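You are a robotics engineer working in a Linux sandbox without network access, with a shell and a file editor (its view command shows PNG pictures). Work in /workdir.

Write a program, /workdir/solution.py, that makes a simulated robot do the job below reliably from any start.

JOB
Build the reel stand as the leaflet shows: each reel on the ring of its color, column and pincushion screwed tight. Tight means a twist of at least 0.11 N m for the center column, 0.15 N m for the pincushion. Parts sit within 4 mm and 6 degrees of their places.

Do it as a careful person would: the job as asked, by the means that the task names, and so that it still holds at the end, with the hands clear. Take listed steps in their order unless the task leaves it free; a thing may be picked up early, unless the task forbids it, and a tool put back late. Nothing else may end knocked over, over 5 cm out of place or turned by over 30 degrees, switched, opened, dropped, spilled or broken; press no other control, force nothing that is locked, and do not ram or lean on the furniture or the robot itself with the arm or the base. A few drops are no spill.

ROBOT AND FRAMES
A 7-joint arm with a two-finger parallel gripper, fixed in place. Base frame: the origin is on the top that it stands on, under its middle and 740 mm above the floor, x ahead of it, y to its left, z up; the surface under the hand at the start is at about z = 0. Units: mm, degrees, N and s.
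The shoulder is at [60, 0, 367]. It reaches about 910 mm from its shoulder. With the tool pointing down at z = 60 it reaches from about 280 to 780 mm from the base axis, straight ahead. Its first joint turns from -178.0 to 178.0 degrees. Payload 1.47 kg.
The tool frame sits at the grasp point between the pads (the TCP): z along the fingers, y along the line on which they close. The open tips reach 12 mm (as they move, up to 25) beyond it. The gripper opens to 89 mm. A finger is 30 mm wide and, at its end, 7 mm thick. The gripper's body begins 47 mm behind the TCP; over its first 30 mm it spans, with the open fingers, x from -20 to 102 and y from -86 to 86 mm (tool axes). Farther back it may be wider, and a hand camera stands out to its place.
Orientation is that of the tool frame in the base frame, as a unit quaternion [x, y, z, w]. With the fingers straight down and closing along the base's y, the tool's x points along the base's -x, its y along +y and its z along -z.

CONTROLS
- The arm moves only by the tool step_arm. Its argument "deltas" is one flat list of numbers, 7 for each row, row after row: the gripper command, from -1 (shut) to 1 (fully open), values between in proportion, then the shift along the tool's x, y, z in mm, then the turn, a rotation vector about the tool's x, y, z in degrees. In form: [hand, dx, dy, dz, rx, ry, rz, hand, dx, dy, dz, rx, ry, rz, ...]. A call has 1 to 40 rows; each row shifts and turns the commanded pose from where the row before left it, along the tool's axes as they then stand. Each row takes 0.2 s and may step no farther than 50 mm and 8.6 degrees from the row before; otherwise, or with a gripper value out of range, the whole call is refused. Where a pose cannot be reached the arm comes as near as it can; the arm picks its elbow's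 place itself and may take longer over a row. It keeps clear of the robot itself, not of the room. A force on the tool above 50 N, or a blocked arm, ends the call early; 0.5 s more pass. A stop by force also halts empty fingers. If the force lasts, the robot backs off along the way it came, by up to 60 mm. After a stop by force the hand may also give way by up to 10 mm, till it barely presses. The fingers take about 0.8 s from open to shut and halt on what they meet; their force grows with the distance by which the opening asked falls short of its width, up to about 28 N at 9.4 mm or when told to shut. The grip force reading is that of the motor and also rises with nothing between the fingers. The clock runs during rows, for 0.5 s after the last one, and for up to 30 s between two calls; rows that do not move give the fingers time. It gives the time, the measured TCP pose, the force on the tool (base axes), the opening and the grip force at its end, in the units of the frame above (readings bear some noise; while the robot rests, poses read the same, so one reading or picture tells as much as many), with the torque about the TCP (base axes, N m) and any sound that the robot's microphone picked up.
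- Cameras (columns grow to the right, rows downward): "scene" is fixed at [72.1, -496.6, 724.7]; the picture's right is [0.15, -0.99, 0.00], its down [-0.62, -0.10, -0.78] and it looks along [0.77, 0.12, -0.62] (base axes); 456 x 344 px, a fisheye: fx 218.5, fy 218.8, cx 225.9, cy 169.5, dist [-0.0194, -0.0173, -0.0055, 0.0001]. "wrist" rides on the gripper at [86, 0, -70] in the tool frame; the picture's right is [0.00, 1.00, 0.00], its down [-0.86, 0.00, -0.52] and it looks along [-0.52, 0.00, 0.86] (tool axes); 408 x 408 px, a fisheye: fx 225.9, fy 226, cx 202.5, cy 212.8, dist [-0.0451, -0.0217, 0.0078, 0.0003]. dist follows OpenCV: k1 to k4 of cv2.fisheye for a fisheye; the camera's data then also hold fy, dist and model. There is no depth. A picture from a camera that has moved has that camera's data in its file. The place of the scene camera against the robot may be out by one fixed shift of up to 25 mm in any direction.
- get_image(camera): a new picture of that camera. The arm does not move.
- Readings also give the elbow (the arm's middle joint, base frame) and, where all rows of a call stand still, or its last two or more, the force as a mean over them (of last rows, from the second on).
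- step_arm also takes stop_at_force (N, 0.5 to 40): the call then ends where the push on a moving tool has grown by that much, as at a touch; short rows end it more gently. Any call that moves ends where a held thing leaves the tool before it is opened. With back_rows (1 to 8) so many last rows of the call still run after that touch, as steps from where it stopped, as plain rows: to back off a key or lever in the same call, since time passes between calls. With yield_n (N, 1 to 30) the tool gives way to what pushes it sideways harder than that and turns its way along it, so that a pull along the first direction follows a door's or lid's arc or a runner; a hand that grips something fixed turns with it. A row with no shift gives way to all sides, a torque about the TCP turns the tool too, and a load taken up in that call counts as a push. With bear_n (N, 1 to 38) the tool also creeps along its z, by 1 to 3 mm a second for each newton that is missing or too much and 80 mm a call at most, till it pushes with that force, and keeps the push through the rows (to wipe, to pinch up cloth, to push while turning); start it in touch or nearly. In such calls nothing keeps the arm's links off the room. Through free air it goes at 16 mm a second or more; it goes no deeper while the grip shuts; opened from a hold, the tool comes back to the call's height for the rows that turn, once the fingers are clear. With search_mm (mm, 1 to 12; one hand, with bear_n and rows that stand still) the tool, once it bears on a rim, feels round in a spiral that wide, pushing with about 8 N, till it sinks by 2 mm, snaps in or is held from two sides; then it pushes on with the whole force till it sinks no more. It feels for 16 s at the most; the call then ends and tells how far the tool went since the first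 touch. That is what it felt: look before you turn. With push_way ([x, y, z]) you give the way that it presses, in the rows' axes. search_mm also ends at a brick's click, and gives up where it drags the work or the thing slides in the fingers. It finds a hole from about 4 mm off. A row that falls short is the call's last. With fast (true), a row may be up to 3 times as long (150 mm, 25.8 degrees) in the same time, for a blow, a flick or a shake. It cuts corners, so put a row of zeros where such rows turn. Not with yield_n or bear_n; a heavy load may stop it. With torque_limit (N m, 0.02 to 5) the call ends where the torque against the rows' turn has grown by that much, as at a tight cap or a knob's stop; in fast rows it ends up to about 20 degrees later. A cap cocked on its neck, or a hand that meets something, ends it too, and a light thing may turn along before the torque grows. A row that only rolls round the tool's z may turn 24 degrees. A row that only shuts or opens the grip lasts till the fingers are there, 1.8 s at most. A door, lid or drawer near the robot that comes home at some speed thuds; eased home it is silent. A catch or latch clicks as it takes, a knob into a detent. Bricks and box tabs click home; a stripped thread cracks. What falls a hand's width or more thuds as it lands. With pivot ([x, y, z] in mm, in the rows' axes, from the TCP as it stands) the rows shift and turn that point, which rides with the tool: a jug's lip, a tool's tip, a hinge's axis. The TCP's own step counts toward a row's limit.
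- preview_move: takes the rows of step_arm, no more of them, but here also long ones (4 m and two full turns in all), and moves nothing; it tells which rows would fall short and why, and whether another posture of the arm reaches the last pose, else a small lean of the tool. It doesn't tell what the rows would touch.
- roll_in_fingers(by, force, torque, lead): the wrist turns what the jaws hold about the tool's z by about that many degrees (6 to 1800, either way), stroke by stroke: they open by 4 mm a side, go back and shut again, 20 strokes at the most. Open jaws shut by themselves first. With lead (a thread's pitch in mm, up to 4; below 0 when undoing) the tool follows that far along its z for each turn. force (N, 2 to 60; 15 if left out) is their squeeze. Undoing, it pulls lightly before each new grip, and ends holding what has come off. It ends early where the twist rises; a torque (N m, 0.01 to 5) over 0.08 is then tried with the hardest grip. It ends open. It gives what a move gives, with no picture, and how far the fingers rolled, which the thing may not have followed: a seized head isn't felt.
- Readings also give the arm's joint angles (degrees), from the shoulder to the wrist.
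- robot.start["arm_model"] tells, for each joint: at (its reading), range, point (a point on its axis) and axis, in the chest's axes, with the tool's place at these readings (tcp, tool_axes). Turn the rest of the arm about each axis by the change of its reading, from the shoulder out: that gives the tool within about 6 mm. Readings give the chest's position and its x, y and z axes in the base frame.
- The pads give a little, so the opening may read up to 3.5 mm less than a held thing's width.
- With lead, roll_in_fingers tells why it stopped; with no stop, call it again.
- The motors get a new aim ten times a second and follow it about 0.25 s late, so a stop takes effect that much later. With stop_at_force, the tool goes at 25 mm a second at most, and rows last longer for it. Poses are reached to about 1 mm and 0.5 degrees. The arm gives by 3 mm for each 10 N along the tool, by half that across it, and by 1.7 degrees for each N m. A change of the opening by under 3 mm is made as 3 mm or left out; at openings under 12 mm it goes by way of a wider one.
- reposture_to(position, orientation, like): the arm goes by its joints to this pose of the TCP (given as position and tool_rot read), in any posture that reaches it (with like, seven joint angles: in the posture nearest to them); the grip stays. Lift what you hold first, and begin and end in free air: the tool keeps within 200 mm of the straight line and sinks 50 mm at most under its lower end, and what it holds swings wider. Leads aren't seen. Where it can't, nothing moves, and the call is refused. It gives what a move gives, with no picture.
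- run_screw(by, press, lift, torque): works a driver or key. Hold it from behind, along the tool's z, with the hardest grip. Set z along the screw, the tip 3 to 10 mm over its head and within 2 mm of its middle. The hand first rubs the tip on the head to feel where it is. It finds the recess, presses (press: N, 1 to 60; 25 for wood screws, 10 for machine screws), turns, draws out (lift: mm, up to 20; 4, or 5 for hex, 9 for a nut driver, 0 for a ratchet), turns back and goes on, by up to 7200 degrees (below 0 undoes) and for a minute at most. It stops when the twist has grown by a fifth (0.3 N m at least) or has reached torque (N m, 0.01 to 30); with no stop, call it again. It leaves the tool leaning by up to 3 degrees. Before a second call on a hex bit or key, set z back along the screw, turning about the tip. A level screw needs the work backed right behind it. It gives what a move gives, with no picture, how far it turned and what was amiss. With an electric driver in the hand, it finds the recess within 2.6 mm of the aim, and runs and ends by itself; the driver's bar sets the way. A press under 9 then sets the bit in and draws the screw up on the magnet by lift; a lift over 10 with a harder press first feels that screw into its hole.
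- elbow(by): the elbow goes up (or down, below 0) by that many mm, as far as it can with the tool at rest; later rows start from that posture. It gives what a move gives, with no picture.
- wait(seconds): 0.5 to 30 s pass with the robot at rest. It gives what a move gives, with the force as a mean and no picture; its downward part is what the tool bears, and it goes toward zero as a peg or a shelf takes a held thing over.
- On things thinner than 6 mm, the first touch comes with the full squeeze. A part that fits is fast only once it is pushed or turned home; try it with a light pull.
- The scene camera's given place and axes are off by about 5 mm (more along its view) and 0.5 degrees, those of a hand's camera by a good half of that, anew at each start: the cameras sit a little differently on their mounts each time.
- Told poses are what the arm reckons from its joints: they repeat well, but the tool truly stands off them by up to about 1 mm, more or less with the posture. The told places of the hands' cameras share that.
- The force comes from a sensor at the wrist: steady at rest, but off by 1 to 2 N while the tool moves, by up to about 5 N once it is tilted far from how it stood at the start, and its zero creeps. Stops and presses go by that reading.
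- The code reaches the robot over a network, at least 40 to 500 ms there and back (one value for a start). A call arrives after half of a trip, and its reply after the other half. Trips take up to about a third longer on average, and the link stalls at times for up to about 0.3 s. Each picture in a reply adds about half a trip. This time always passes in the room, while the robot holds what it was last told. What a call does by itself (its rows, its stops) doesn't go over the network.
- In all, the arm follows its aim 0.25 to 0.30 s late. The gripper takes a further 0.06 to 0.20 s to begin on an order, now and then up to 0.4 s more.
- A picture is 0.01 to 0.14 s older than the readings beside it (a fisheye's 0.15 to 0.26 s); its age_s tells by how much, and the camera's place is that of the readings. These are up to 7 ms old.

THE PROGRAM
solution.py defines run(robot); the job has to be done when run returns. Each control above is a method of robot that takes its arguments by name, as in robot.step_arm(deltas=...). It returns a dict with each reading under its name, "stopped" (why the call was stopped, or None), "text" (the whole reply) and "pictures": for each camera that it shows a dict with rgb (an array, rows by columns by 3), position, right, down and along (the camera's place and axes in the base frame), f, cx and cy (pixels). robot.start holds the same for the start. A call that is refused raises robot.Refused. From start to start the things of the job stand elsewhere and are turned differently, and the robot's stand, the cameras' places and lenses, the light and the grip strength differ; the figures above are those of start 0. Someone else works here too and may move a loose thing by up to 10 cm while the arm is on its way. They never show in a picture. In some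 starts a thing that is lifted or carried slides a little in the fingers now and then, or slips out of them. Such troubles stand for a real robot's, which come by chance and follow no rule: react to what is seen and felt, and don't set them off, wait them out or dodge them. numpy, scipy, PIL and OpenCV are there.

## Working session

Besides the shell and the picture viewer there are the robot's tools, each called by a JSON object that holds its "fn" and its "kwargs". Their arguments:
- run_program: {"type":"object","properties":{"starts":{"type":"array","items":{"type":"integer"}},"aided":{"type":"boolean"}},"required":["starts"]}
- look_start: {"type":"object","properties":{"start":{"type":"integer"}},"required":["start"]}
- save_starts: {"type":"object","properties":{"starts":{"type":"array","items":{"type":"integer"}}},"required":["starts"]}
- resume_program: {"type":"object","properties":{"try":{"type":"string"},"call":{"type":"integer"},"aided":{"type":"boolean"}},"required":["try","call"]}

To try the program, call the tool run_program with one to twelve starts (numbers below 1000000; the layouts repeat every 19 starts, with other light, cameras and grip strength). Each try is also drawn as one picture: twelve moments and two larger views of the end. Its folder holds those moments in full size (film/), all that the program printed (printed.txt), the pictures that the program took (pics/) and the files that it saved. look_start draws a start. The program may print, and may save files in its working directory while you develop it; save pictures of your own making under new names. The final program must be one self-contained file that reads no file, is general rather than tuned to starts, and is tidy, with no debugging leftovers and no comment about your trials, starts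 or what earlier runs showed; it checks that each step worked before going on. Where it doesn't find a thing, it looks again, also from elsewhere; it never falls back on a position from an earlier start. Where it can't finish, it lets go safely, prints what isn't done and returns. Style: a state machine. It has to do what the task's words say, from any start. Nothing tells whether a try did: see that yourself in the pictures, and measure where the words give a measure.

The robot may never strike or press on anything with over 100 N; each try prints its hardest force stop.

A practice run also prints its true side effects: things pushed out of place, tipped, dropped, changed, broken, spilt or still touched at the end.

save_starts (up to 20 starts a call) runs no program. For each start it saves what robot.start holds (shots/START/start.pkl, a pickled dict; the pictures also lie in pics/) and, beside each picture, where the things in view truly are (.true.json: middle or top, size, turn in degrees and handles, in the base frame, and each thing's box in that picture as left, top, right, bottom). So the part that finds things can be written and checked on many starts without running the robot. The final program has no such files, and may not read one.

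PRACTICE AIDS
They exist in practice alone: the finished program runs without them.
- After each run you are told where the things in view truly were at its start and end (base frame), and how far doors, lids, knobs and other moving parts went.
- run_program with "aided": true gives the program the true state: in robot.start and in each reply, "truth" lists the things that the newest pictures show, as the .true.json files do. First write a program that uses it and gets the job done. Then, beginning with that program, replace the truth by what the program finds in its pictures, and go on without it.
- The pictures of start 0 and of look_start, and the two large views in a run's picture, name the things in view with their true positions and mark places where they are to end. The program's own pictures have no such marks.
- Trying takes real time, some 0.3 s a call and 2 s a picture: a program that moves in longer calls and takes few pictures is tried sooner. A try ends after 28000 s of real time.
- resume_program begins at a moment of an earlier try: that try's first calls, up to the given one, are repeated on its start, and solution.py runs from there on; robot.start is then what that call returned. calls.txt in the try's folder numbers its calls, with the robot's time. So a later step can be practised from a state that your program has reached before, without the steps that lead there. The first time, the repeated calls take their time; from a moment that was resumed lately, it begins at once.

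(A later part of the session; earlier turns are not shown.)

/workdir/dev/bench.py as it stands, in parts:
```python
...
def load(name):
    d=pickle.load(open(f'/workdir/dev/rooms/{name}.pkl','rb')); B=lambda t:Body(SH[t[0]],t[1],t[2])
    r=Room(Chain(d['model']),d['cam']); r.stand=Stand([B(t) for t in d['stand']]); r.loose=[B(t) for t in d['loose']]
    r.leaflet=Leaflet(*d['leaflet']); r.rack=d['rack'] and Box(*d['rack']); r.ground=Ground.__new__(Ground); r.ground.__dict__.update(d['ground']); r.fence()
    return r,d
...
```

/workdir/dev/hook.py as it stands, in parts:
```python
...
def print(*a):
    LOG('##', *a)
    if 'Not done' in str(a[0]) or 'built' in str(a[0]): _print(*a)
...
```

```bash
cd /workdir; grep -n -B14 -A6 -m1 "no clear way" runs/061_start185/log.txt | cut -c1-170; echo ....; grep -n -B8 -A8 "stop .*\(50\|force on the tool above\|above\)" runs/061_start182/log.txt | cut -c1-190 | head -40; echo ....;  grep -n -B5 -A2 -m2 "met something above" runs/061_start187/log.txt | cut -c1-190; echo ....; grep -A12 -m2 "164.*purpose 2" runs/061_start186/log.txt | cut -c1-190
```

```text
189-  stand [-0.   0.2] 0.20 m 0.95 True T[-0.3 -0.4 -0.4] tilt 0/0
190-   find rod [(0.25, [262, 234, 51], 0), (0.2, [305, 269, 53], 3), (0.16, [290, 218, 51], 2)]
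191-[565 1025s] locate rod for the blue reel
192-[565 1025s] seek rod for the blue reel
193-   find rod [(0.36, [411, 463, 29], 91), (0.29, [96, 86, 16], 72), (0.24, [156, 171, 52], 4)]
194-[574 1045s] locate rod for the blue reel
195-   find rod [(0.62, [415, 510, 6], 89), (0.08, [292, 413, 50], 2), (0.06, [440, 498, 58], 4)]
196-[585 1071s] locate rod for the blue reel
197-   find rod [(0.61, [415, 509, 5], 91), (0.23, [436, 504, 56], 3), (0.16, [371, 526, 57], 2)]
198-[594 1086s] pick rod for the blue reel
199-  part [415.4 509.5   5.3] T[ 0.4 -0.5 -0.7] tilt 91/90
200-   match pick rod 0.82
201-  held [18.   0.  39.6] 59.90 w 5.40 purpose 0 [  38.   66.    9.   60.   20.   70. -128.]
202-[606 1111s] insert rod for the blue reel
203:## rod for the blue reel: no clear way for the arm
204-[606 1111s] recover rod for the blue reel
205-[608 1116s] insert rod for the blue reel
206-## rod for the blue reel: no clear way for the arm
207-[608 1116s] recover rod for the blue reel
208-[610 1120s] insert rod for the blue reel
209-## rod for the blue reel: no clear way for the arm
....
19-   find centre column [(0.77, [215, -266, 21], 91)]
20-[68 98s] pick centre column
21-  part [ 215.  -266.2   20.7] T[ 0.  -1.2 -0.3] tilt 91/90
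22-   match pick centre column 0.83
23-  held [-3.3  0.  13.8] 90.10 w 25.50 purpose 2 [-54.  11.  -4. 161.   3.   7.  38.]
24-[80 116s] set_down centre column
25-  inhand [-0. -0.  0.] [-0. -0. -0.] m 0.80 T[ 0.2 -0.2 -0.2] tilt 91/90
26-  inhand [-0. -0. -0.] [-0. -0.  0.] m 0.83 T[1.3 0.5 0.5] tilt 91/90
27:   stop step_arm stopped in row 19: the force on the tool changed by as much as was ask [604.9  35.5  27.4] [-0.6  0.1  0.7] [-0.01, -0.05, 0.0] 25.50
28-  letgo [646.7  38.3  14.4] [  3.  44.   0. 109.  -0.  26.  -0.]
29-[97 139s] locate centre column
30-   match refit_loose green reel 0.86
31-   match refit_loose rod 0.56
32-   match refit_loose rod 0.57
33-   find centre column [(0.78, [602, 35, 13], 91), (0.29, [540, 134, 40], 90)]
34-[110 155s] pick centre column
35-  part [602.3  35.3  12.9] T[ 1.3  0.3 -0.1] tilt 91/91
36-   match pick centre column 0.76
37-  held [-6.7  0.  16.7] 45.10 w 25.50 purpose 1 [  2.  47.   2. 137.   1. -50.  -2.]
38-[123 175s] set_down centre column
39-  inhand [-0. -0. -0.] [0. 0. 0.] m 0.73 T[ 1.1  0.7 -0.1] tilt 91/91
40-  inhand [0. 0. 0.] [0. 0. 0.] m 0.79 T[ 0.7  0.3 -0.5] tilt 0/1
41:   stop step_arm stopped in row 20: the force on the tool changed by as much as was ask [307.8 230.5  51.4] [-0.7 -0.6  0.6] [0.04, -0.04, 0.04] 25.50
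42-  letgo [300.9 215.5   0.2] [ 49.  41.   1. 113. -12.  70.  -6.]
43-[139 197s] locate centre column
44-   find centre column [(0.88, [301, 215, 45], 0), (0.24, [302, 219, 21], 88)]
45-[153 213s] pick centre column
46-  part [301.  215.4  45. ] T[ 1.   0.4 -0. ] tilt 0/0
47-   match pick centre column 0.88
48-  held [0.5 0.  6.6] 0.20 w 25.90 purpose 0 [ 34.   8.   7. 159.  -5.  13.  98.]
49-[165 235s] insert centre column
--
60-   find centre column [(0.82, [591, 12, 13], 90)]
61-[194 279s] pick centre column
62-  part [591.4  11.5  13. ] T[0.4 0.5 0. ] tilt 90/90
63-   match pick centre column 0.85
64-  held [-3.4  0.  13.9] 90.40 w 25.50 purpose 2 [   1.   37.    1.  114.   -1.   29. -131.]
65-[206 298s] set_down centre column
66-  inhand [-0.  0. -0.] [0. 0. 0.] m 0.77 T[ 0.4 -0.1  0.5] tilt 90/91
67-  inhand [-0. -0. -0.] [-0.  0.  0.] m 0.82 T[ 1.6  0.2 -0.5] tilt 90/90
....
436-[1213 2049s] locate thimble
437-   find thimble [(0.83, [158, 482, 9], 97), (0.12, [209, 345, 11], 0), (-0.09, [239, 361, 19], 0)]
438-[1226 2068s] pick thimble
439-  part [157.9 481.8   9.5] T[-0.1  0.8  0.5] tilt 97/96
440-   match pick thimble 0.79
441:## thimble: the fingers met something above it
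442-[1237 2089s] recover thimble
443-  letgo  [ 80.  56.  -0. 147.   2. -75.   1.]
--
445-[1241 2094s] locate thimble
446-   find thimble [(0.84, [158, 481, 9], 97), (0.28, [271, 466, 37], 0), (0.09, [224, 355, 11], 0)]
447-[1255 2114s] pick thimble
448-  part [158.3 480.9   9. ] T[ 0.3 -0.1 -0. ] tilt 97/96
449-   match pick thimble 0.79
450:## thimble: the fingers met something above it
451-[1265 2133s] recover thimble
452-  letgo  [ 75.  56.   2. 148.  -3. -76.  -3.]
....
  held [-4.5  0.  19.1] 164.70 w 19.20 purpose 2 [ 90.  30.   0. 135.   3.   0.  -3.]
[1117 1715s] set_down thimble
  inhand [-0. -0. -0.] [-0.  0. -0.] m 0.25 T[-0.2 -0.2 -1. ] tilt 180/179
  inhand [ 0. -0. -0.] [ 0. -0.  0.] m 0.26 T[-0.3 -0.7 -0.5] tilt 131/131
   stop step_arm stopped in row 20: the force on the tool changed by as much as was ask [-21.5 514.5  29.2] [ 0.6 -0.4 -0.5] [-0.05, 0.06, -0.05] 19.20
  letgo [-20.6 508.5  23.1] [98. 65.  1. 66. -1. 83.  1.]
[1132 1736s] locate thimble
   find thimble [(0.86, [-18, 495, 10], 180), (0.14, [-115, 378, 11], 0), (0.12, [-113, 457, 19], 0)]
[1147 1758s] pick thimble
  part [-17.7 495.3  10.5] T[ 0.3  1.3 -0.5] tilt 180/180
   match pick thimble 0.85
  held [-5.5  0.  18.9] 164.70 w 19.20 purpose 2 [ 97.  31.   1. 133.  -3.   1.   1.]
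[1159 1782s] set_down thimble
  inhand [0. 0. 0.] [-0. -0. -0.] m 0.20 T[ 0.4 -0.  -0.7] tilt 180/180
  inhand [ 0.  0. -0.] [ 0. -0.  0.] m 0.28 T[-0.4  0.2 -0.8] tilt 131/131
   stop step_arm stopped in row 19: the force on the tool changed by as much as was ask [164.4 455.9  29.2] [1.1 0.1 0. ] [-0.01, 0.14, -0.1] 19.20
  letgo [162.9 449.2  23.8] [74. 54.  4. 87. -3. 73.  2.]
[1174 1804s] locate thimble
   find thimble [(0.89, [159, 435, 11], 180), (0.21, [272, 459, 37], 0), (0.12, [252, 392, 37], 0)]
[1188 1821s] pick thimble
  part [159.4 434.6  11. ] T[0.4 0.6 0. ] tilt 180/180
   match pick thimble 0.83
  held [-4.6  0.  18.9] 164.80 w 19.20 purpose 2 [ 74.  26.   3. 145.   2.  -5.  -5.]
[1200 1847s] set_down thimble
```

```bash
cd /workdir; python3 dev/calls.py 061_start187 1232 1239; python3 - <<'EOF'
import pickle
start,rec=pickle.load(open('/workdir/runs/061_start187/rec.pkl','rb')); n=0
print([j['range'] for j in start['arm_model']['joints']] if isinstance(start['arm_model'],dict) and 'joints' in start['arm_model'] else str(start['arm_model'])[:300])
for name,r in rec:
    if isinstance(r,str): continue
    n+=1
    if n==1237: print(r['text'][:700])
start,rec=pickle.load(open('/workdir/runs/061_start182/rec.pkl','rb')); n=0
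for name,r in rec:
    if isinstance(r,str): continue
    n+=1
    if r.get('stopped') and 'as much as was ask' not in r['stopped']: print(n,name,r['stopped'][:200])
EOF
cat src/b_arm.py
```

```text
1232 repo 146.3 428.4 147.4 | 77 31 2 162 2 -65 -1 | 32.8 -1 -2 -1 
1233 repo 146.7 428.7 108.0 | 77 42 2 157 2 -71 -1 | 32.8 -1 -2 -1 
1234 step 145.9 429.0 57.7 | 78 55 1 150 2 -77 0 | 32.8 -1 -2 -1 
1235 step 145.9 428.8 57.7 | 78 55 1 150 2 -77 0 | 32.8 -1 -2 -1 
1237 step 148.5 440.3 48.2 | 80 56 0 147 2 -75 1 | 32.8 -1 -1 -1 
1238 step 148.5 440.3 48.4 | 80 56 0 147 2 -75 1 | 32.8 -1 -1 -1 
1239 step 148.5 440.3 48.4 | 80 56 0 147 2 -75 1 | 32.8 -1 -1 0 
{'at': [47.69, -3.71, 6.74, 117.03, 0.47, 66.63, -125.8], 'range': [[-175.0, 175.0], [-116.0, 118.0], [-175.0, 175.0], [-3.0, 181.0], [-175.0, 175.0], [-95.0, 178.0], [-175.0, 175.0]], 'point': [[60.0, 0.0, 0.0], [60.0, 0.0, 0.0], [47.2, -14.0, 292.4], [77.7, 28.6, 295.8], [279.0, 309.0, 231.2], [27
t: 2088.9
position: [148.5, 440.3, 48.2]
tool_rot: [0.701, 0.563, 0.341, -0.274]
contact_force: [-1.3, -1.3, -0.7]
wrist_torque: [0.18, -0.14, -0.12]
width: 32.8
grip_force: 0.1
joint angles: [79.8, 56.4, -0.2, 147.0, 1.5, -75.3, 1.0]
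elbow: [109.1, 269.0, 486.0]
out of reach, approached as far as the arm can: row 5 (row 5: the arm would meet the robot's body; short by 3.0 mm and 0.0 degrees)
joints allow a turn about the tool's z of: [0.0, 0.0]
chest position: [-0.1, -0.1, 367.1]
chest axes: [[1.0, 0.0, 0.0], [0.0, 1.0, 0.0], [0.0, 0.0, 1.0]]
374 step_arm stopped in row 11: the torque grew by the amount asked; the commanded pose is now the measured one
1052 step_arm stopped in row 15: the force on the tool passed its limit at 50 N (the readings are from after the stop); the commanded pose is now the measured one
1588 roll_in_fingers the twist at the wrist rose to the torque asked for
# ---------------------------------------------------------------- the arm

class Chain:
    """Kinematics of the arm, for many poses at once."""

    def __init__(self, model):
        points = np.array([*model["point"], model["tcp"]], float)
        axes, tool = unit(model["axis"]), np.array(model["tool_axes"], float).T
        for j, reading in enumerate(model["at"]):
            back = turn(-reading * axes[j])
            points[j + 1:] = (points[j + 1:] - points[j]) @ back.T + points[j]
            axes[j + 1:], tool = axes[j + 1:] @ back.T, back @ tool
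        self.points, self.axes = points + SHOULDER * UP, axes
        self.tool = Rotation.from_matrix(tool).as_matrix()
        self.low, self.high = np.array(model["range"], float).T + np.outer([1, -1], [8, 8, 8, 0, 8, 8, 8])

    def forward(self, joints):
        """Joint points (the TCP last), joint axes and tool frame."""
        frame, points, axes = np.eye(3)[None], [np.tile(self.points[0], (len(joints), 1))], []
        for j, axis in enumerate(self.axes):
            frame = frame @ turn(joints[:, j, None] * axis)
            axes.append(frame @ axis)
            points.append(points[-1] + frame @ (self.points[j + 1] - self.points[j]))
        return np.stack(points, 1), np.stack(axes, 1), frame @ self.tool

    def step_toward(self, joints, places, frames, weights, free, drift=0.0):
        """One step of the free joints toward the poses. Weights tell how much a miss counts: along x, y and z,
        about them, and in the fold of the elbow. Returns the new joint angles and the misses."""
        points, axes, reached = self.forward(joints)
        fold = np.minimum(FOLDED - joints[:, 3:4], 0)
        spin = turn_between(np.eye(3), frames @ reached.swapaxes(1, 2))
        miss = np.hstack([places - points[:, 7], spin, fold]) * weights
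        slope = np.concatenate([np.radians(np.cross(axes, points[:, 7:] - points[:, :7])), axes,
                                (fold[..., None] < 0) * np.eye(7)[:, 3:4]], 2) * np.outer(free, weights)
        drift = (2 - joints) * drift
        rest = miss - (drift[:, None] @ slope)[:, 0]
        damped = slope.swapaxes(1, 2) @ slope + 1e-3 * np.eye(7)
        step = drift + (slope @ np.linalg.solve(damped, rest[..., None]))[..., 0]
        return np.clip(joints + step / np.maximum(1, abs(step).max(1, keepdims=True) / 20), self.low, self.high), miss

    def inverse(self, places, frames, joints=None):
        """Joint angles near the given ones, or else with the elbow up, and whether they reach the poses.
        Where the elbow would fold too far, it swings out to the side."""
        fresh = joints is None
        if fresh:
            joints = np.tile([0.0, 15, 0, 125, 0, 40, 0], (len(places), 1))
            joints[:, 0] = bearing(places - 250 * frames[:, :, 2] - SHOULDER)
            joints[:, 6] = (joints[:, 0] - bearing(frames[:, :, 1]) + 90) % 360 - 180
        for remaining in range(28 if fresh else 14, 0, -1):
            drift = np.array([0, 0, 0.3, 0, 0.1, 0, 0]) * (fresh and remaining > 6)
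            joints, miss = self.step_toward(joints, places, frames, [0.2, 0.2, 0.2, 1, 1, 1, 0.5], np.ones(7), drift)
        return joints, (length(miss[:, :6]) < 0.3) & (joints[:, 3] < FOLDED + 3.5)

    def raised(self, joints, height):
        """These postures with the tool lifted to a height. It may tilt for that, but the wrist never flips over."""
        points, _, frames = self.forward(joints)
        places = np.maximum(points[:, 7], [-np.inf, -np.inf, height])
        for _ in range(8):
            joints = self.step_toward(joints, places, frames, [0.6, 0.6, 2, 1, 1, 1, 6], [1, 1, 0, 1, 0, 1, 0])[0]
        return joints


class Arm:
    """Moves the tool, and keeps track of the commanded pose that the rows build on."""

    def __init__(self, robot):
        self.robot, self.chain, self.hand = robot, Chain(robot.start["arm_model"]), 1.0
        self.read(robot.start)

    def read(self, reply, aim=None):
        """Takes over the readings of a reply. The aim is kept if the tool has come close to it."""
        self.place, self.frame = np.array(reply["position"], float), Rotation.from_quat(reply["tool_rot"]).as_matrix()
        self.joints, self.width = np.array(reply["joint angles"], float), reply["width"]
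        self.force, self.twist = np.array(reply["contact_force"], float), self.frame[:, 2] @ reply["wrist_torque"]
        self.stopped, self.aim = reply["stopped"], (self.place, self.frame)
        if aim is not None and not self.stopped and self.near(*aim):
            self.aim = (aim[0] + 0.3 * (self.place - aim[0]), aim[1] @ turn(0.3 * turn_between(aim[1], self.frame)))

    def near(self, place, frame):
        return length(place - self.place) < 2.5 and length(turn_between(frame, self.frame)) < 1.5

    def follow(self, poses, step=35.0, swing=8.0, **options):
        """Runs straight from pose to pose; true if nothing stopped the tool."""
        rows, (place, frame) = [], self.aim
        for goal, goal_frame in poses:
            spin = turn_between(frame, goal_frame)
            count = int(max(length(goal - place) / step, length(spin) / swing)) + 1
            shift = (goal - place) / count
            for _ in range(count):
                row = [self.hand, *(shift @ frame), *(spin / count)]
                place, frame = place + shift, frame @ turn(spin / count)
                rows.append((row, (place, frame)))
        for first in range(0, len(rows), 40):
            batch = rows[first:first + 40]
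            self.read(self.robot.step_arm(deltas=[float(x) for row, _ in batch for x in row], **options), batch[-1][1])
            if self.stopped or length(self.place - batch[-1][1][0]) > 25:
                return False
        return True

    def move(self, place, frame=None, step=35.0):
        """A straight move through free air."""
        frame = self.aim[1] if frame is None else frame
        for _ in range(3):
            self.follow([(place, frame)], step)
            if self.stopped:
                raise Trouble(f"the arm was stopped ({self.stopped})")
            if self.near(place, frame):
                return
        raise Trouble("the arm does not reach its goal")

    def rise(self, height, step=35.0):
        """Goes straight up to a height, or as near to it as the joints allow."""
        if height > self.place[2] + 2:
            self.follow([(self.aim[0] + (height - self.place[2]) * UP, self.aim[1])], step)
            if self.stopped:
                raise Trouble(f"the arm was stopped ({self.stopped})")

    def feel(self, place, force=3.0, step=2.0, frame=None):
        """A slow straight move that ends at a touch; true if it touched."""
        return not self.follow([(place, self.aim[1] if frame is None else frame)], step, stop_at_force=force)

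    def swing(self, postures):
        """Goes from posture to posture with all joints turning evenly. Where it is blocked, it goes back one leg."""
        for posture in postures:
            before = self.joints
            self.take(posture)
            if reason := self.stopped:
                if "left the tool" not in reason:
                    self.take(before)
                raise Trouble(f"the arm was stopped ({reason})")

    def take(self, posture):
        """Goes to a posture by the joints or, where the robot's own body forbids that, along a straight line."""
        points, _, frames = self.chain.forward(posture[None])
        place, frame = points[0, 7], frames[0]
        orientation = Rotation.from_matrix(frame).as_quat().tolist()
        with suppress(self.robot.Refused):
            reply = self.robot.reposture_to(position=place.tolist(), orientation=orientation, like=posture.tolist())
            self.read(reply, (place, frame))
            if "robot's body" not in (self.stopped or ""):
                return
        start = self.aim
        self.follow([(place, frame)])
        if self.stopped or abs(self.joints - posture)[:4].max() > 20:
            self.follow([start])
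            raise Trouble("the arm finds no way there")

    def rest(self, rows=1):
        """Stands still for some rows."""
        self.read(self.robot.step_arm(deltas=[self.hand, 0, 0, 0, 0, 0, 0] * rows), self.aim)

    def grip(self, opening):
        self.hand = float(np.clip(2 * opening / OPEN - 1, -1, 1))
        self.rest(1)
        self.rest(2)
```

```bash
cd /workdir; wc -l src/*.py; diff -r src tmp/src_061 && echo same; ls runs 2>/dev/null | tail -5; ls
```

```text
   105 src/a_head.py
   157 src/b_arm.py
   147 src/c_view.py
   206 src/d_shape.py
    76 src/e_parts.py
   213 src/f_find.py
   426 src/g_room.py
   641 src/h_job.py
  1971 total
same
061_start183
061_start184
061_start185
061_start186
061_start187
build.sh
dev
pics
runs
shots
solution.py
src
start0
tmp
```

```bash
cd /workdir; cat src/g_room.py
```

```text
# ---------------------------------------------------------------- keeping clear

class Box:
    """A block, given by its middle, half of its sides, and its axes."""

    def __init__(self, middle, half, frame=np.eye(3)):
        self.middle, self.half, self.frame = np.array(middle, float), np.array(half, float), frame
        self.reach = length(self.half)

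    def gap(self, points):
        over = abs((points - self.middle) @ self.frame) - self.half
        return length(np.maximum(over, 0)) + np.minimum(over.max(-1), 0)

    def hides(self, points, eye):
        start, rays = (eye - self.middle) @ self.frame, (points - eye) @ self.frame + 1e-9
        low, high = (-self.half - start) / rays, (self.half - start) / rays
        return np.maximum(np.minimum(low, high).max(-1), 0) < np.minimum(np.maximum(low, high).min(-1), 1)


PLINTH = Box([-1, 41, 84], [140, 173, 17])      # the slab that is part of the arm's base
MAST = Box([-100, 165, 500], [40, 40, 410])     # the pole on that slab


def lookout(yaw):
    """A posture that looks out over the table, with the arm drawn in as far as the mast lets it."""
    return np.array([yaw, -29, 0, 148, 0, 41, 0]) + ramp(abs(yaw + 56), 38, 50) * np.array([0, -16, 0, 12, 0, 2, 0])


class Leaflet(Box):
    """The leaning sheet, given by the middle of its front edge and the heading in which it leans."""

    def __init__(self, front, yaw):
        leaning = turn(yaw * UP) @ turn([0, 28.4, 0])
        super().__init__(front + leaning @ [8, 0, 152], [8, 211, 152], leaning)
        self.front, self.yaw = front, yaw

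    def moved(self, shift, spin):
        return Leaflet(self.middle + shift + turn(spin) @ (self.front - self.middle), self.yaw + spin[2])

    def hides(self, points, eye):
        """With a margin, so that no strip of paper is left when it is cut out of a picture."""
        return Box(self.middle, self.half + 5, self.frame).hides(points, eye)

    def fitted(self, views):
        leaflet = self
        for _ in range(2):
            leaflet = fit(leaflet, views, [8, 8, 0.01, 0.003, 0.003, 2], reaches=(9, 6, 3, 2))
        return leaflet

    def outline(self, view, others=()):
        signs = [[-1, -1, -1], [-1, 1, -1], [-1, 1, 1], [-1, -1, 1], [-1, -1, -1]]
        corners = self.middle + (self.half * signs) @ self.frame.T
        points = np.linspace(corners[:-1], corners[1:], 32)[1:-1].reshape(-1, 3)
        keep = view.shows(points)
        return points[keep], np.tile(unit(np.diff(corners, axis=0)), (30, 1))[keep]


def find_leaflet(views, centre):
    """The leaning sheet of the leaflet's size that best fits the paper in the views."""
    plan = floor_plan(centre, 760, 8)
    paper = np.dstack([1.5 * agreement(views, PAPER, plan + h * UP) - agreement(views, TABLE, plan + h * UP)
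                       for h in range(0, 241, 40)])
    middle, found = len(plan) // 2, []
    for yaw in np.arange(0, 360, 1.5):
        turned = cv2.warpAffine(paper, cv2.getRotationMatrix2D((middle, middle), -yaw, 1), paper.shape[:2])
        strip, end = cv2.blur(turned, (51, 1)), cv2.blur(turned, (5, 1))
        sheet = np.mean([np.roll(strip[..., k], -max(3 * k, 2), 0) for k in (0, *range(7))], 0)
        front = np.mean([np.roll(strip[..., 0], k, 0) for k in (1, 3)], 0)
        sides = np.mean([np.roll(end[..., k], (-3 * k, side), (0, 1)) for k in range(4) for side in (-29, 29)], 0)
        score = sheet - 2 * np.maximum(0.3 - sheet, 0) - 0.2 * front - 0.24 * sides
        i, j = np.unravel_index(score.argmax(), score.shape)
        edge = plan[middle, middle] + turn(yaw * UP) @ [8 * (i - middle), 8 * (j - middle), 0]
        found.append((score[i, j], edge, yaw))
    return Leaflet(*max(found, key=lambda f: f[0])[1:]).fitted(views)


class Ground:
    """Where the table is bare, as the views around a centre show it."""

    def __init__(self, views, centre):
        plan = floor_plan(centre, 600, 10)
        self.corner = plan[0, 0]
        self.bare = (blur(agreement(views, TABLE, plan), 0.7) > 0.55).astype(np.float32)
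        self.spots = plan[::2, ::2][cv2.erode(self.bare, np.ones((9, 9)), borderValue=0)[::2, ::2] > 0]

    def height(self, points):
        """The height that the ground may have under these points."""
        return 12 * (1 - sample(self.bare, (points - self.corner)[..., 1::-1] / 10))

    def shun(self, place):
        """Nothing is to be put down around this place any more."""
        self.spots = self.spots[length(self.spots - place * [1, 1, 0]) > 70]


def clearance(points, things, pads=0.0):
    """For each set of padded points, its least distance from the things, up to 30."""
    gaps = np.full(points.shape[:-1], 200.0)
    for thing in things:
        near = ((points - thing.middle) ** 2).sum(-1) < (thing.reach + 60) ** 2
        gaps[near] = np.minimum(gaps[near], thing.gap(points[near]))
    return np.minimum((gaps - pads).min(-1), 30)


def hand_points(opening, held=None):
    """Points on the hand and on what it holds, in the tool frame, and a padding for each."""
    parts = [block_points(block, 6 if k in (0, 1, 4, 5) else 15) for k, block in enumerate(hand_blocks(opening))]
    pads = [np.full(len(part), 0.0 if k in (0, 1, 4, 5) else 5.0) for k, part in enumerate(parts)]
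    if held:
        parts.append(held.place + held.shape.rims[:, 0] @ held.frame.T)
        pads.append(np.zeros(len(parts[-1])))
    return np.vstack(parts), np.hstack(pads)


def between_pads(held):
    """A body (tool frame) as the closing fingers leave it: centred between the pads and flat against them."""
    flat = held.axis * [1, 0, 1]
    return held.moved(-held.middle * [0, 1, 0], unit(np.cross(held.axis, flat)) * angle(held.axis, flat))


def posed(points, places, frames):
    """Points of the tool frame in the base frame, for each pose of the hand."""
    return places[:, None] + points @ frames.swapaxes(1, 2)


def over_poses(measure, points, places, frames):
    """A measure of such points for each of many poses, taken in batches that need little memory."""
    batches = np.array_split(np.arange(len(places)), len(places) // 100 + 1)
    return np.hstack([measure(posed(points, places[batch], frames[batch])) for batch in batches])


def clutter(views, points):
    """For each set of points, how much the views doubt that the table is bare under the lowest ones."""
    low, doubt = points[..., 2] < 8, np.zeros(points.shape[:-1])
    doubt[low] = ramp(agreement(views, TABLE, points[low] * [1, 1, 0] + 4 * UP), 0.5, 0.2)
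    return doubt.max(-1)


def tip_heights(places, frames, opening):
    """The height of the lowest corner of the finger tips, for each pose of the hand."""
    tips = np.vstack([block_points(block, 30) for block in hand_blocks(opening)[[0, 4]]])
    return posed(tips, places, frames)[..., 2].min(1)


FIT, STAND_UP, SHIFT = range(3)             # what a part is picked up for
OVERTURNED = 110                            # a part tilted more than this is laid on its side first


class Grasp:
    """A pose of the hand at a body. Lean is the angle between the two, held the body in the tool frame."""

    def __init__(self, cost, lean, place, frame, joints, opening, body):
        self.cost, self.lean, self.place, self.frame = cost, lean, place, frame
        self.joints, self.opening, self.held = joints, opening, body.within(place, frame)


class Room:
    """What is known to stand on the table, and which poses of the arm suit it."""

    def __init__(self, chain, scene_camera):
        self.chain, self.camera = chain, Box(scene_camera, [30, 30, 30])
        self.stand = self.leaflet = self.rack = self.ground = None
        self.loose, self.walls = [], []
        self.failed = []                    # poses of the hand that did not work out

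    @property
    def screens(self):
        """The fixed things that are cut out of the pictures."""
        return [PLINTH] + [self.leaflet] * bool(self.leaflet)

    def fence(self):
        """Shuts the work place off: behind the leaflet, under the shelf over it, and far to both sides of the foot."""
        frame, foot = turn(self.leaflet.yaw * UP), self.stand.foot.place
        self.walls = [self.camera, Box(self.leaflet.front + frame @ [400, 0, 400], [200, 900, 400], frame),
                      Box(foot + frame @ [280, 0, 700], [200, 900, 100], frame),
                      *(Box(foot + frame @ [0, side * 810, 400], [900, 200, 400], frame) for side in (-1, 1))]

    def bodies(self, skip=None):
        """The parts, on the stand or loose."""
        return [body for body in (self.stand.parts if self.stand else []) + self.loose if body is not skip]

    def things(self, skip=None):
        """All that the arm has to keep clear of."""
        return [MAST] + self.screens + self.walls + [self.rack] * bool(self.rack) + self.bodies(skip)

    def arm_clearance(self, joints):
        """How far forearm and wrist keep from the table and the things on it, and the whole arm from the mast."""
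        points = self.chain.forward(joints)[0]
        flange = points[:, 7] + 190 * unit(points[:, 6] - points[:, 7])
        links = np.concatenate([np.linspace(points[:, 3], points[:, 5], 7, axis=1),
                                np.linspace(points[:, 5], flange, 3, axis=1)], 1)
        whole = np.concatenate([np.linspace(points[:, 1], points[:, 2], 6, axis=1), links], 1)
        things = [thing for thing in self.things() if thing not in (PLINTH, MAST)]
        return np.min([clearance(links, things, 58.0), links[..., 2].min(1) - 70,
                       length((whole - MAST.middle)[..., :2]).min(1) - 72], 0)

    def hand_clearance(self, places, frames, opening, skip=None):
        """The distance of the hand from the things, and of all but its finger tips from the ground."""
        hand, pads = hand_points(opening)

        def gaps(points):
            above = (points[..., 2] - self.ground.height(points))[:, pads > 0].min(1)
            return np.minimum(clearance(points, self.things(skip), pads), above - 3)

        return over_poses(gaps, hand, places, frames)

    def postures(self, places, frames, now):
        """Joint angles for these poses and how awkward each is; without end where it is out of reach."""
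        joints, reached = self.chain.inverse(places, frames)
        cost = abs(joints - now).max(1) / 200 + (joints[:, 6] / 140) ** 8 + (joints[:, 4] / 70) ** 2
        for shift in (0, -60 * frames[:, :, 2], np.maximum(190 - places[:, 2:], 0) * UP):
            raised, reaches = self.chain.inverse(places + shift, frames, joints)
            reached &= reaches & (raised[:, 3] > 28) & (raised[:, 1] < 90)
            cost += (ramp(raised[:, 3], 166, 178) + ramp(raised[:, 3], 60, 30)) / 2 + abs(raised[:, 2]) / 60
            cost += ramp(raised[:, 3], FOLDED - 3.5, FOLDED - 0.5) + ramp(raised[:, 0], 100, 108) * (raised[:, 1] > 0)
        for place, frame in self.failed:
            alike = ramp(length(turn_between(frame, frames)), 30, 10)
            cost += alike * np.interp(length(places - place), [10, 25, 70, 80], [8, 4, 4, 0])
        return joints, np.where(reached & (self.arm_clearance(joints) > 8), cost, np.inf)

    def vantage(self, target, distance, floor, earlier, now, held=None, opening=OPEN):
        """A pose from which the camera sees the target, from another side than the earlier eyes did."""
        yaws, leans, more = combos(np.arange(0, 360, 20), (-35, -20, -8, 5, 20, 35), (0, 70)).T
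        frames, (hand, pads) = tool_frame(yaws, leans), hand_points(opening, held)
        ways = frames @ SIGHT
        places = target - (distance + more)[:, None] * ways - frames @ CAMERA
        back = np.maximum(0, floor + 8 - posed(hand, places, frames)[..., 2].min(1)) / -ways[:, 2]
        places = places - back[:, None] * ways
        eyes = places + frames @ CAMERA
        joints, cost = self.postures(places, frames, now)
        repeats = sum(5 * ramp(angle(ways, target - eye), 45, 0) for eye in earlier)
        cost += abs(leans) / 30 + (more + back) / 60 + repeats
        probes = target + np.array([[0, 0, 0], [12, 0, 0], [-12, 0, 0], [0, 12, 0], [0, -12, 0]])[:, None] + 0 * eyes
        for thing in self.things():
            if thing.gap(target) > 8:
                cost += sum(thing.hides(probe, eyes) for probe in probes) * (1.5 if thing in self.screens else 0.5)
        for k in np.argsort(cost)[:np.isfinite(cost).sum()]:
            if clearance(places[k] + hand @ frames[k].T, self.things(), pads) > 20:
                return places[k], frames[k], joints[k]
        raise Trouble("no place to look from")

    def route(self, start, goal, hand, pads, floor):
        """Postures for the arm to swing through from start to goal. The way is raised till it is clear; if that
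        does not help, the arm is drawn in before it swings round."""
        direct = np.linspace(start, goal, int((abs(goal - start) / [45, 45, 45, 45, 90, 50, 150]).max()) + 2)
        drawn_in = np.tile([0.0, -27, 0, 160, 0, 47, 0], (len(direct), 1))
        drawn_in[:, [0, 6]] = np.clip(direct[:, [0, 6]] + direct[:, [2, 4]], -160, 160)
        low, high = np.sort(self.chain.forward(direct)[0][[0, -1], 7, 2])
        for way, ceiling in ((direct, max(high, HIGH) + 60), (np.vstack([start, drawn_in, goal]), 520)):
            for height in np.arange(low, ceiling, 20):
                postures = np.vstack([start, self.chain.raised(way, height), goal])
                if self.is_clear(postures, hand, pads, floor):
                    return postures[1:][abs(np.diff(postures, axis=0)).max(1) > 0.3]
        raise Trouble("no clear way for the arm")

    def is_clear(self, postures, hand, pads, floor):
        """Whether the arm and its hand keep off all things while they swing through these postures.
        But for the first and the last leg, the hand also stays above the floor."""
        path = np.linspace(postures[:-1], postures[1:], 12, axis=1).reshape(-1, 7)
        links, _, frames = self.chain.forward(path)
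        swept = posed(hand, links[:, 7], frames)
        if swept[12:-12, :, 2].min() < floor:
            return False
        for gaps in (self.arm_clearance(path), clearance(swept, self.walls, pads) + 20):
            if gaps.min() < min(gaps[0] - 4, gaps[-1] - 4, 5):
                return False
        gaps = clearance(swept, [thing for thing in self.things() if thing not in self.walls], pads)
        first, last = np.minimum([gaps[0] - 3, gaps[-1] - 3], 14)
        return gaps[:12].min() > first and gaps[-12:].min() > last and gaps[12:-12].min() > max(min(first, last), 8)

    def grasps(self, body, step, views, now):
        """Ways to take a body, the best first."""
        flips = [body.axis] + [-body.axis] * (body.shape is ROD or body.shape in REELS.values())
        ways = []
        for axis in flips:
            frame = turn(bearing(axis) * UP) @ turn([0, angle(axis, UP), 0])
            widest = 180 if body.tilt > OVERTURNED and len(flips) == 1 else 90
            leans = sorted(range(-widest, widest + 1, 15), key=abs)
            yaws, leans, heights = combos(np.arange(0, 360, 10), leans, step.grips).T
            frames = frame @ tool_frame(yaws, leans)
            places = body.middle + np.outer(heights - body.shape.height / 2, axis)
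            ways += [(p, f, lean, axis, step.grips.index(h)) for p, f, lean, h in zip(places, frames, leans, heights)
                     if f[2, 2] < -0.3 and abs(f[2, 1]) < (0.75 if abs(axis[2]) > 0.5 else 0.55)]
        places, frames, leans, axes, ranks = (np.array(column) for column in zip(*ways))
        ground = body.lowest + (7 if body.shape is PLATE else 0.7 if body.shape is ROD else 2)
        rises = UP - frames[:, :, 1] * frames[:, 2:, 1]
        places += np.maximum(0, ground - tip_heights(places, frames, step.width + 6))[:, None] * rises / rises[:, 2:]
        line = body.place + np.outer(np.arange(0, 61.0 if body.shape is COLUMN else body.shape.height), body.axis)
        local = (line - places[:, None]) @ frames
        inside = np.minimum(15 - abs(local[..., 0]), 18 - abs(local[..., 2] - tip_reach(step.width) + 18))
        cover = (inside > 0).sum(1) * (inside.max(1) > step.width / 5)      # the length of its axis between the pads
        joints, cost = self.postures(places, frames, now)
        cost += (abs(leans) / 25 + angle(frames[:, :, 2], -UP) / 45 + 0.2 * ranks + 2 * ramp(cover, 22, 4)
                 + 3 * abs(frames[:, 2, 1]))
        cost += 0.06 * length((places - body.middle)[:, :2]) * (abs(body.axis[2]) < 0.5)
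        keep, found = np.flatnonzero(np.isfinite(cost) & (cover >= 4)), []
        poses = places[keep], frames[keep]
        doubt = over_poses(partial(clutter, views), hand_points(step.width + 15)[0], *poses)
        cost[keep] += (8 if body.shape is ROD else 1) * doubt
        for opening in (min(step.width + 15, OPEN), step.width + 8):
            hand, pads = hand_points(opening)
            gaps = self.hand_clearance(*poses, opening, body)
            good = (gaps > 0) & (over_poses(partial(clearance, things=[body], pads=pads / 2), hand, *poses) > 1)
            for k, gap in zip(keep[good], gaps[good]):
                held = Body(body.shape, body.middle - body.shape.height / 2 * axes[k],
                            body.frame if body.shape.fold else tipped(axes[k]))
                total = cost[k] + 2.5 * ramp(gap, 12, 1) + (opening < step.width + 9)
                found.append(Grasp(total, leans[k], places[k], frames[k], joints[k], opening, held))
        return sorted(found, key=lambda grasp: grasp.cost)

    def way_out(self, grasp, body):
        """The shift that frees a grasped body from under an overhang, so that it can be lifted; or None."""
        hand, pads = hand_points(grasp.opening, grasp.held)
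        points, rises = grasp.place + hand @ grasp.frame.T, np.outer(np.arange(10, 100, 15), UP)[:, None]
        if clearance(points + rises, [PLINTH], pads).min() > 4:
            return np.zeros(3)
        slides, ways = combos((12, 20, 30, 45), bearing(-grasp.frame[:, 2]) + np.array([-30, 0, 30])).T
        shifts = slides[:, None] * (heading(ways) + 0.3 * UP)
        gaps = [clearance(points + shift + rises, self.things(body), pads).min() for shift in shifts]
        return shifts[np.argmax(gaps)] if max(gaps) > 2 else None

    def placings(self, held, width, goals, now, skip=None):
        """The best of the goals (bodies) for a held part: its cost, the goal, and the hand's pose and joints there."""
        frames = np.array([goal.frame @ held.frame.T for goal in goals])
        places = np.array([goal.place for goal in goals]) - frames @ held.place
        falls = np.maximum(0, -tip_heights(places, frames, width))
        places += np.outer(falls, UP)
        joints, cost = self.postures(places, frames, now)
        gaps = self.hand_clearance(places, frames, width + 9, skip)
        cost = np.where(gaps > 0, cost + 2.5 * ramp(gaps, 12, 0) + falls / 2, np.inf)
        cost += [(goal.tilt > 60) * angle(goal.axis, (SHOULDER - goal.place) * [1, 1, 0]) / 40 for goal in goals]
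        sights = np.linspace(places + frames @ CAMERA, places + frames @ held.place, 30, axis=1)[:, 10:27]
        screens = [body for body in self.bodies(skip) if body.gap(goals[0].middle) > 6 and body.shape is not FOOT]
        cost += sum(1.2 * ramp(clearance(sights + rise * UP, screens), 12, 0) for rise in (0, 30))
        k = cost.argmin()
        return cost[k], goals[k].moved(falls[k] * UP), places[k], frames[k], joints[k]

    def home(self, step):
        """The part of a step at its final place on the stand."""
        return Body(step.shape, step.spot + step.home * UP).carried(self.stand.foot.place, self.stand.foot.frame)

    def seats(self, step):
        """The part of a step where it is let go on the stand, turned in all the ways that fit."""
        spins = range(0, 360, 120 if step.shape.fold else 10)
        return [self.home(step).moved((step.rest - step.home) * UP, spin * UP) for spin in spins]

    def berths(self, body, near, skip=None):
        """A body, tilted as it is, on the best free spots of the table between the arm's base and the wall."""
        spots, found, inward = self.ground.spots, [], heading(self.leaflet.yaw)
        room = np.min([thing.gap(spots + 25 * UP) for thing in self.things(skip)], 0)
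        cost = length(spots - near) / 400 + 3 * ramp(room, 110, 30)
        cost += 1.5 * ramp((spots - self.leaflet.front) @ inward, -60, 20)
        cost += abs(length(spots - SHOULDER * [1, 1, 0]) - (560 if body.tilt > 60 else 440)) / 80
        cost += 20 * ramp((spots - SHOULDER) @ inward, -20, -40)
        for _ in range(4):
            spot = spots[cost.argmin()]
            cost += 3 * (length(spots - spot) < 70)
            found += [body.moved((spot - body.middle) * [1, 1, 0] - body.lowest * UP, spin * UP)
                      for spin in np.arange(0, 360, 20) + bearing(SHOULDER - spot) - bearing(body.axis)]
        return found

    def goals(self, purpose, step, held, place, frame, skip=None):
        """Where a held part may go: on the stand, upright on the table, or elsewhere on the table as it lies."""
        if purpose == FIT:
            return self.seats(step)
        part = Body(held.shape, place) if purpose == STAND_UP else held.carried(place, frame)
        leaned = [held.carried(place, tool_frame(0, lean)) for lean in range(56, -35, -2)]
        if part.tilt > OVERTURNED:
            part = min(leaned, key=lambda body: abs(body.tilt - 86))
        elif purpose == STAND_UP and held.shape is THIMBLE:     # nearly upright will do: it rocks onto its rim
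            part = min(leaned, key=lambda body: body.tilt)
        return self.berths(part, place, skip)

    def plan(self, body, step, views, now):
        """The best grasp of a body, what it is taken for, and the shift that frees it; or None."""
        upright = Body(step.shape, step.grips[0] * UP, turn([180, 0, 0]))
        again = 1.5 + 3 * step.pickups + min(self.placings(upright, step.width, self.seats(step), now, body)[0], 5)
        purposes = [(FIT, 0, step.lean), (STAND_UP, again, 50 if body.shape is not ROD else -1),
                    (SHIFT, again + 2 + 4 * step.pickups, 180)]
        options = [(grasp.cost + extra, purpose, grasp) for grasp in self.grasps(body, step, views, now)
                   for purpose, extra, lean in purposes if abs(grasp.lean) <= lean]
        best, tried = (np.inf,), set()
        for cost, purpose, grasp in sorted(options, key=lambda option: option[0]):
            kind = (purpose, grasp.lean, round(grasp.held.place[2] / 3))
            if cost < best[0] and kind not in tried and (shift := self.way_out(grasp, body)) is not None:
                tried.add(kind)
                goals = self.goals(purpose, step, grasp.held, grasp.place, grasp.frame, body)
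                cost += self.placings(grasp.held, step.width, goals, now, body)[0]
                best = min(best, (cost, grasp, purpose, shift), key=lambda plan: plan[0])
        return best[1:] if best[0] < np.inf else None

    def presses(self, body, now):
        """Poses of the shut hand with its tips on top of a body, their joints, and how awkward each is."""
        lying, crests = body.tilt > 60, []
        for along in (0, -0.3, 0.3) if lying else (0,):
            plumb = body.middle + along * body.shape.height * body.axis + np.outer(np.arange(0, body.reach, 0.5), UP)
            crests.append(plumb[body.gap(plumb) < 0.5][-1])
        which, yaws, leans, sides = combos(range(len(crests)), np.arange(0, 360, 20),
                                           (0, -20, 20, -40, 40, -60, 60), (0, -4, 4)).T
        frames, touch = tool_frame(yaws, leans), np.c_[-15 * np.sign(leans), sides, tip_reach(0) + 0 * sides]
        places = np.array(crests)[which.astype(int)] - (frames @ touch[..., None])[..., 0]
        joints, cost = self.postures(places, frames, now)
        gaps = self.hand_clearance(places, frames, 0, body)
        cost += abs(leans) / 15 + abs(sides) / 4 + (which > 0) + 2 * ramp(gaps, 8, 0)
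        keep = (gaps > 0) & np.isfinite(cost)
        return places[keep], frames[keep], joints[keep], cost[keep]

    def tug(self, body, now):
        """The press and the shift that best drag a body into the open.
        A body that lies rolls by half of a sideways shift."""
        places, frames, joints, cost = self.presses(body, now)
        spans, ways = combos((26, 40, 60), np.arange(0, 360, 20) + bearing(body.axis)).T
        shifts = spans[:, None] * heading(ways)
        rolls = (shifts - np.outer(shifts @ body.axis, body.axis)) * (body.tilt > 60)
        rims = body.place + body.shape.rims[::7, 0] @ body.frame.T + (shifts - rolls / 2)[:, None]
        room = np.min([thing.gap(rims) for thing in self.things(body)], 0).clip(max=30)
        room += 50 * ramp(length((rims - SHOULDER)[..., :2]), 100, 240)
        room -= self.ground.height(rims) * 4 / body.shape.radius
        cost = cost[:, None] + abs(frames[:, :, 1] @ rolls.T) / 10 + spans / 30 - (room.mean(1) + room.min(1)) / 3
        cost += 100 * (length(rolls) > 27)
        for k, j in zip(*np.unravel_index(cost.argsort(axis=None)[:300], cost.shape)):
            way = places[k] + np.outer((0.3, 0.6, 1), shifts[j])
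            if self.hand_clearance(way, frames[[k] * 3], 0, body).min() > 0:
                return places[k], frames[k], joints[k], shifts[j]
        raise Trouble("the hand cannot get at it")
```

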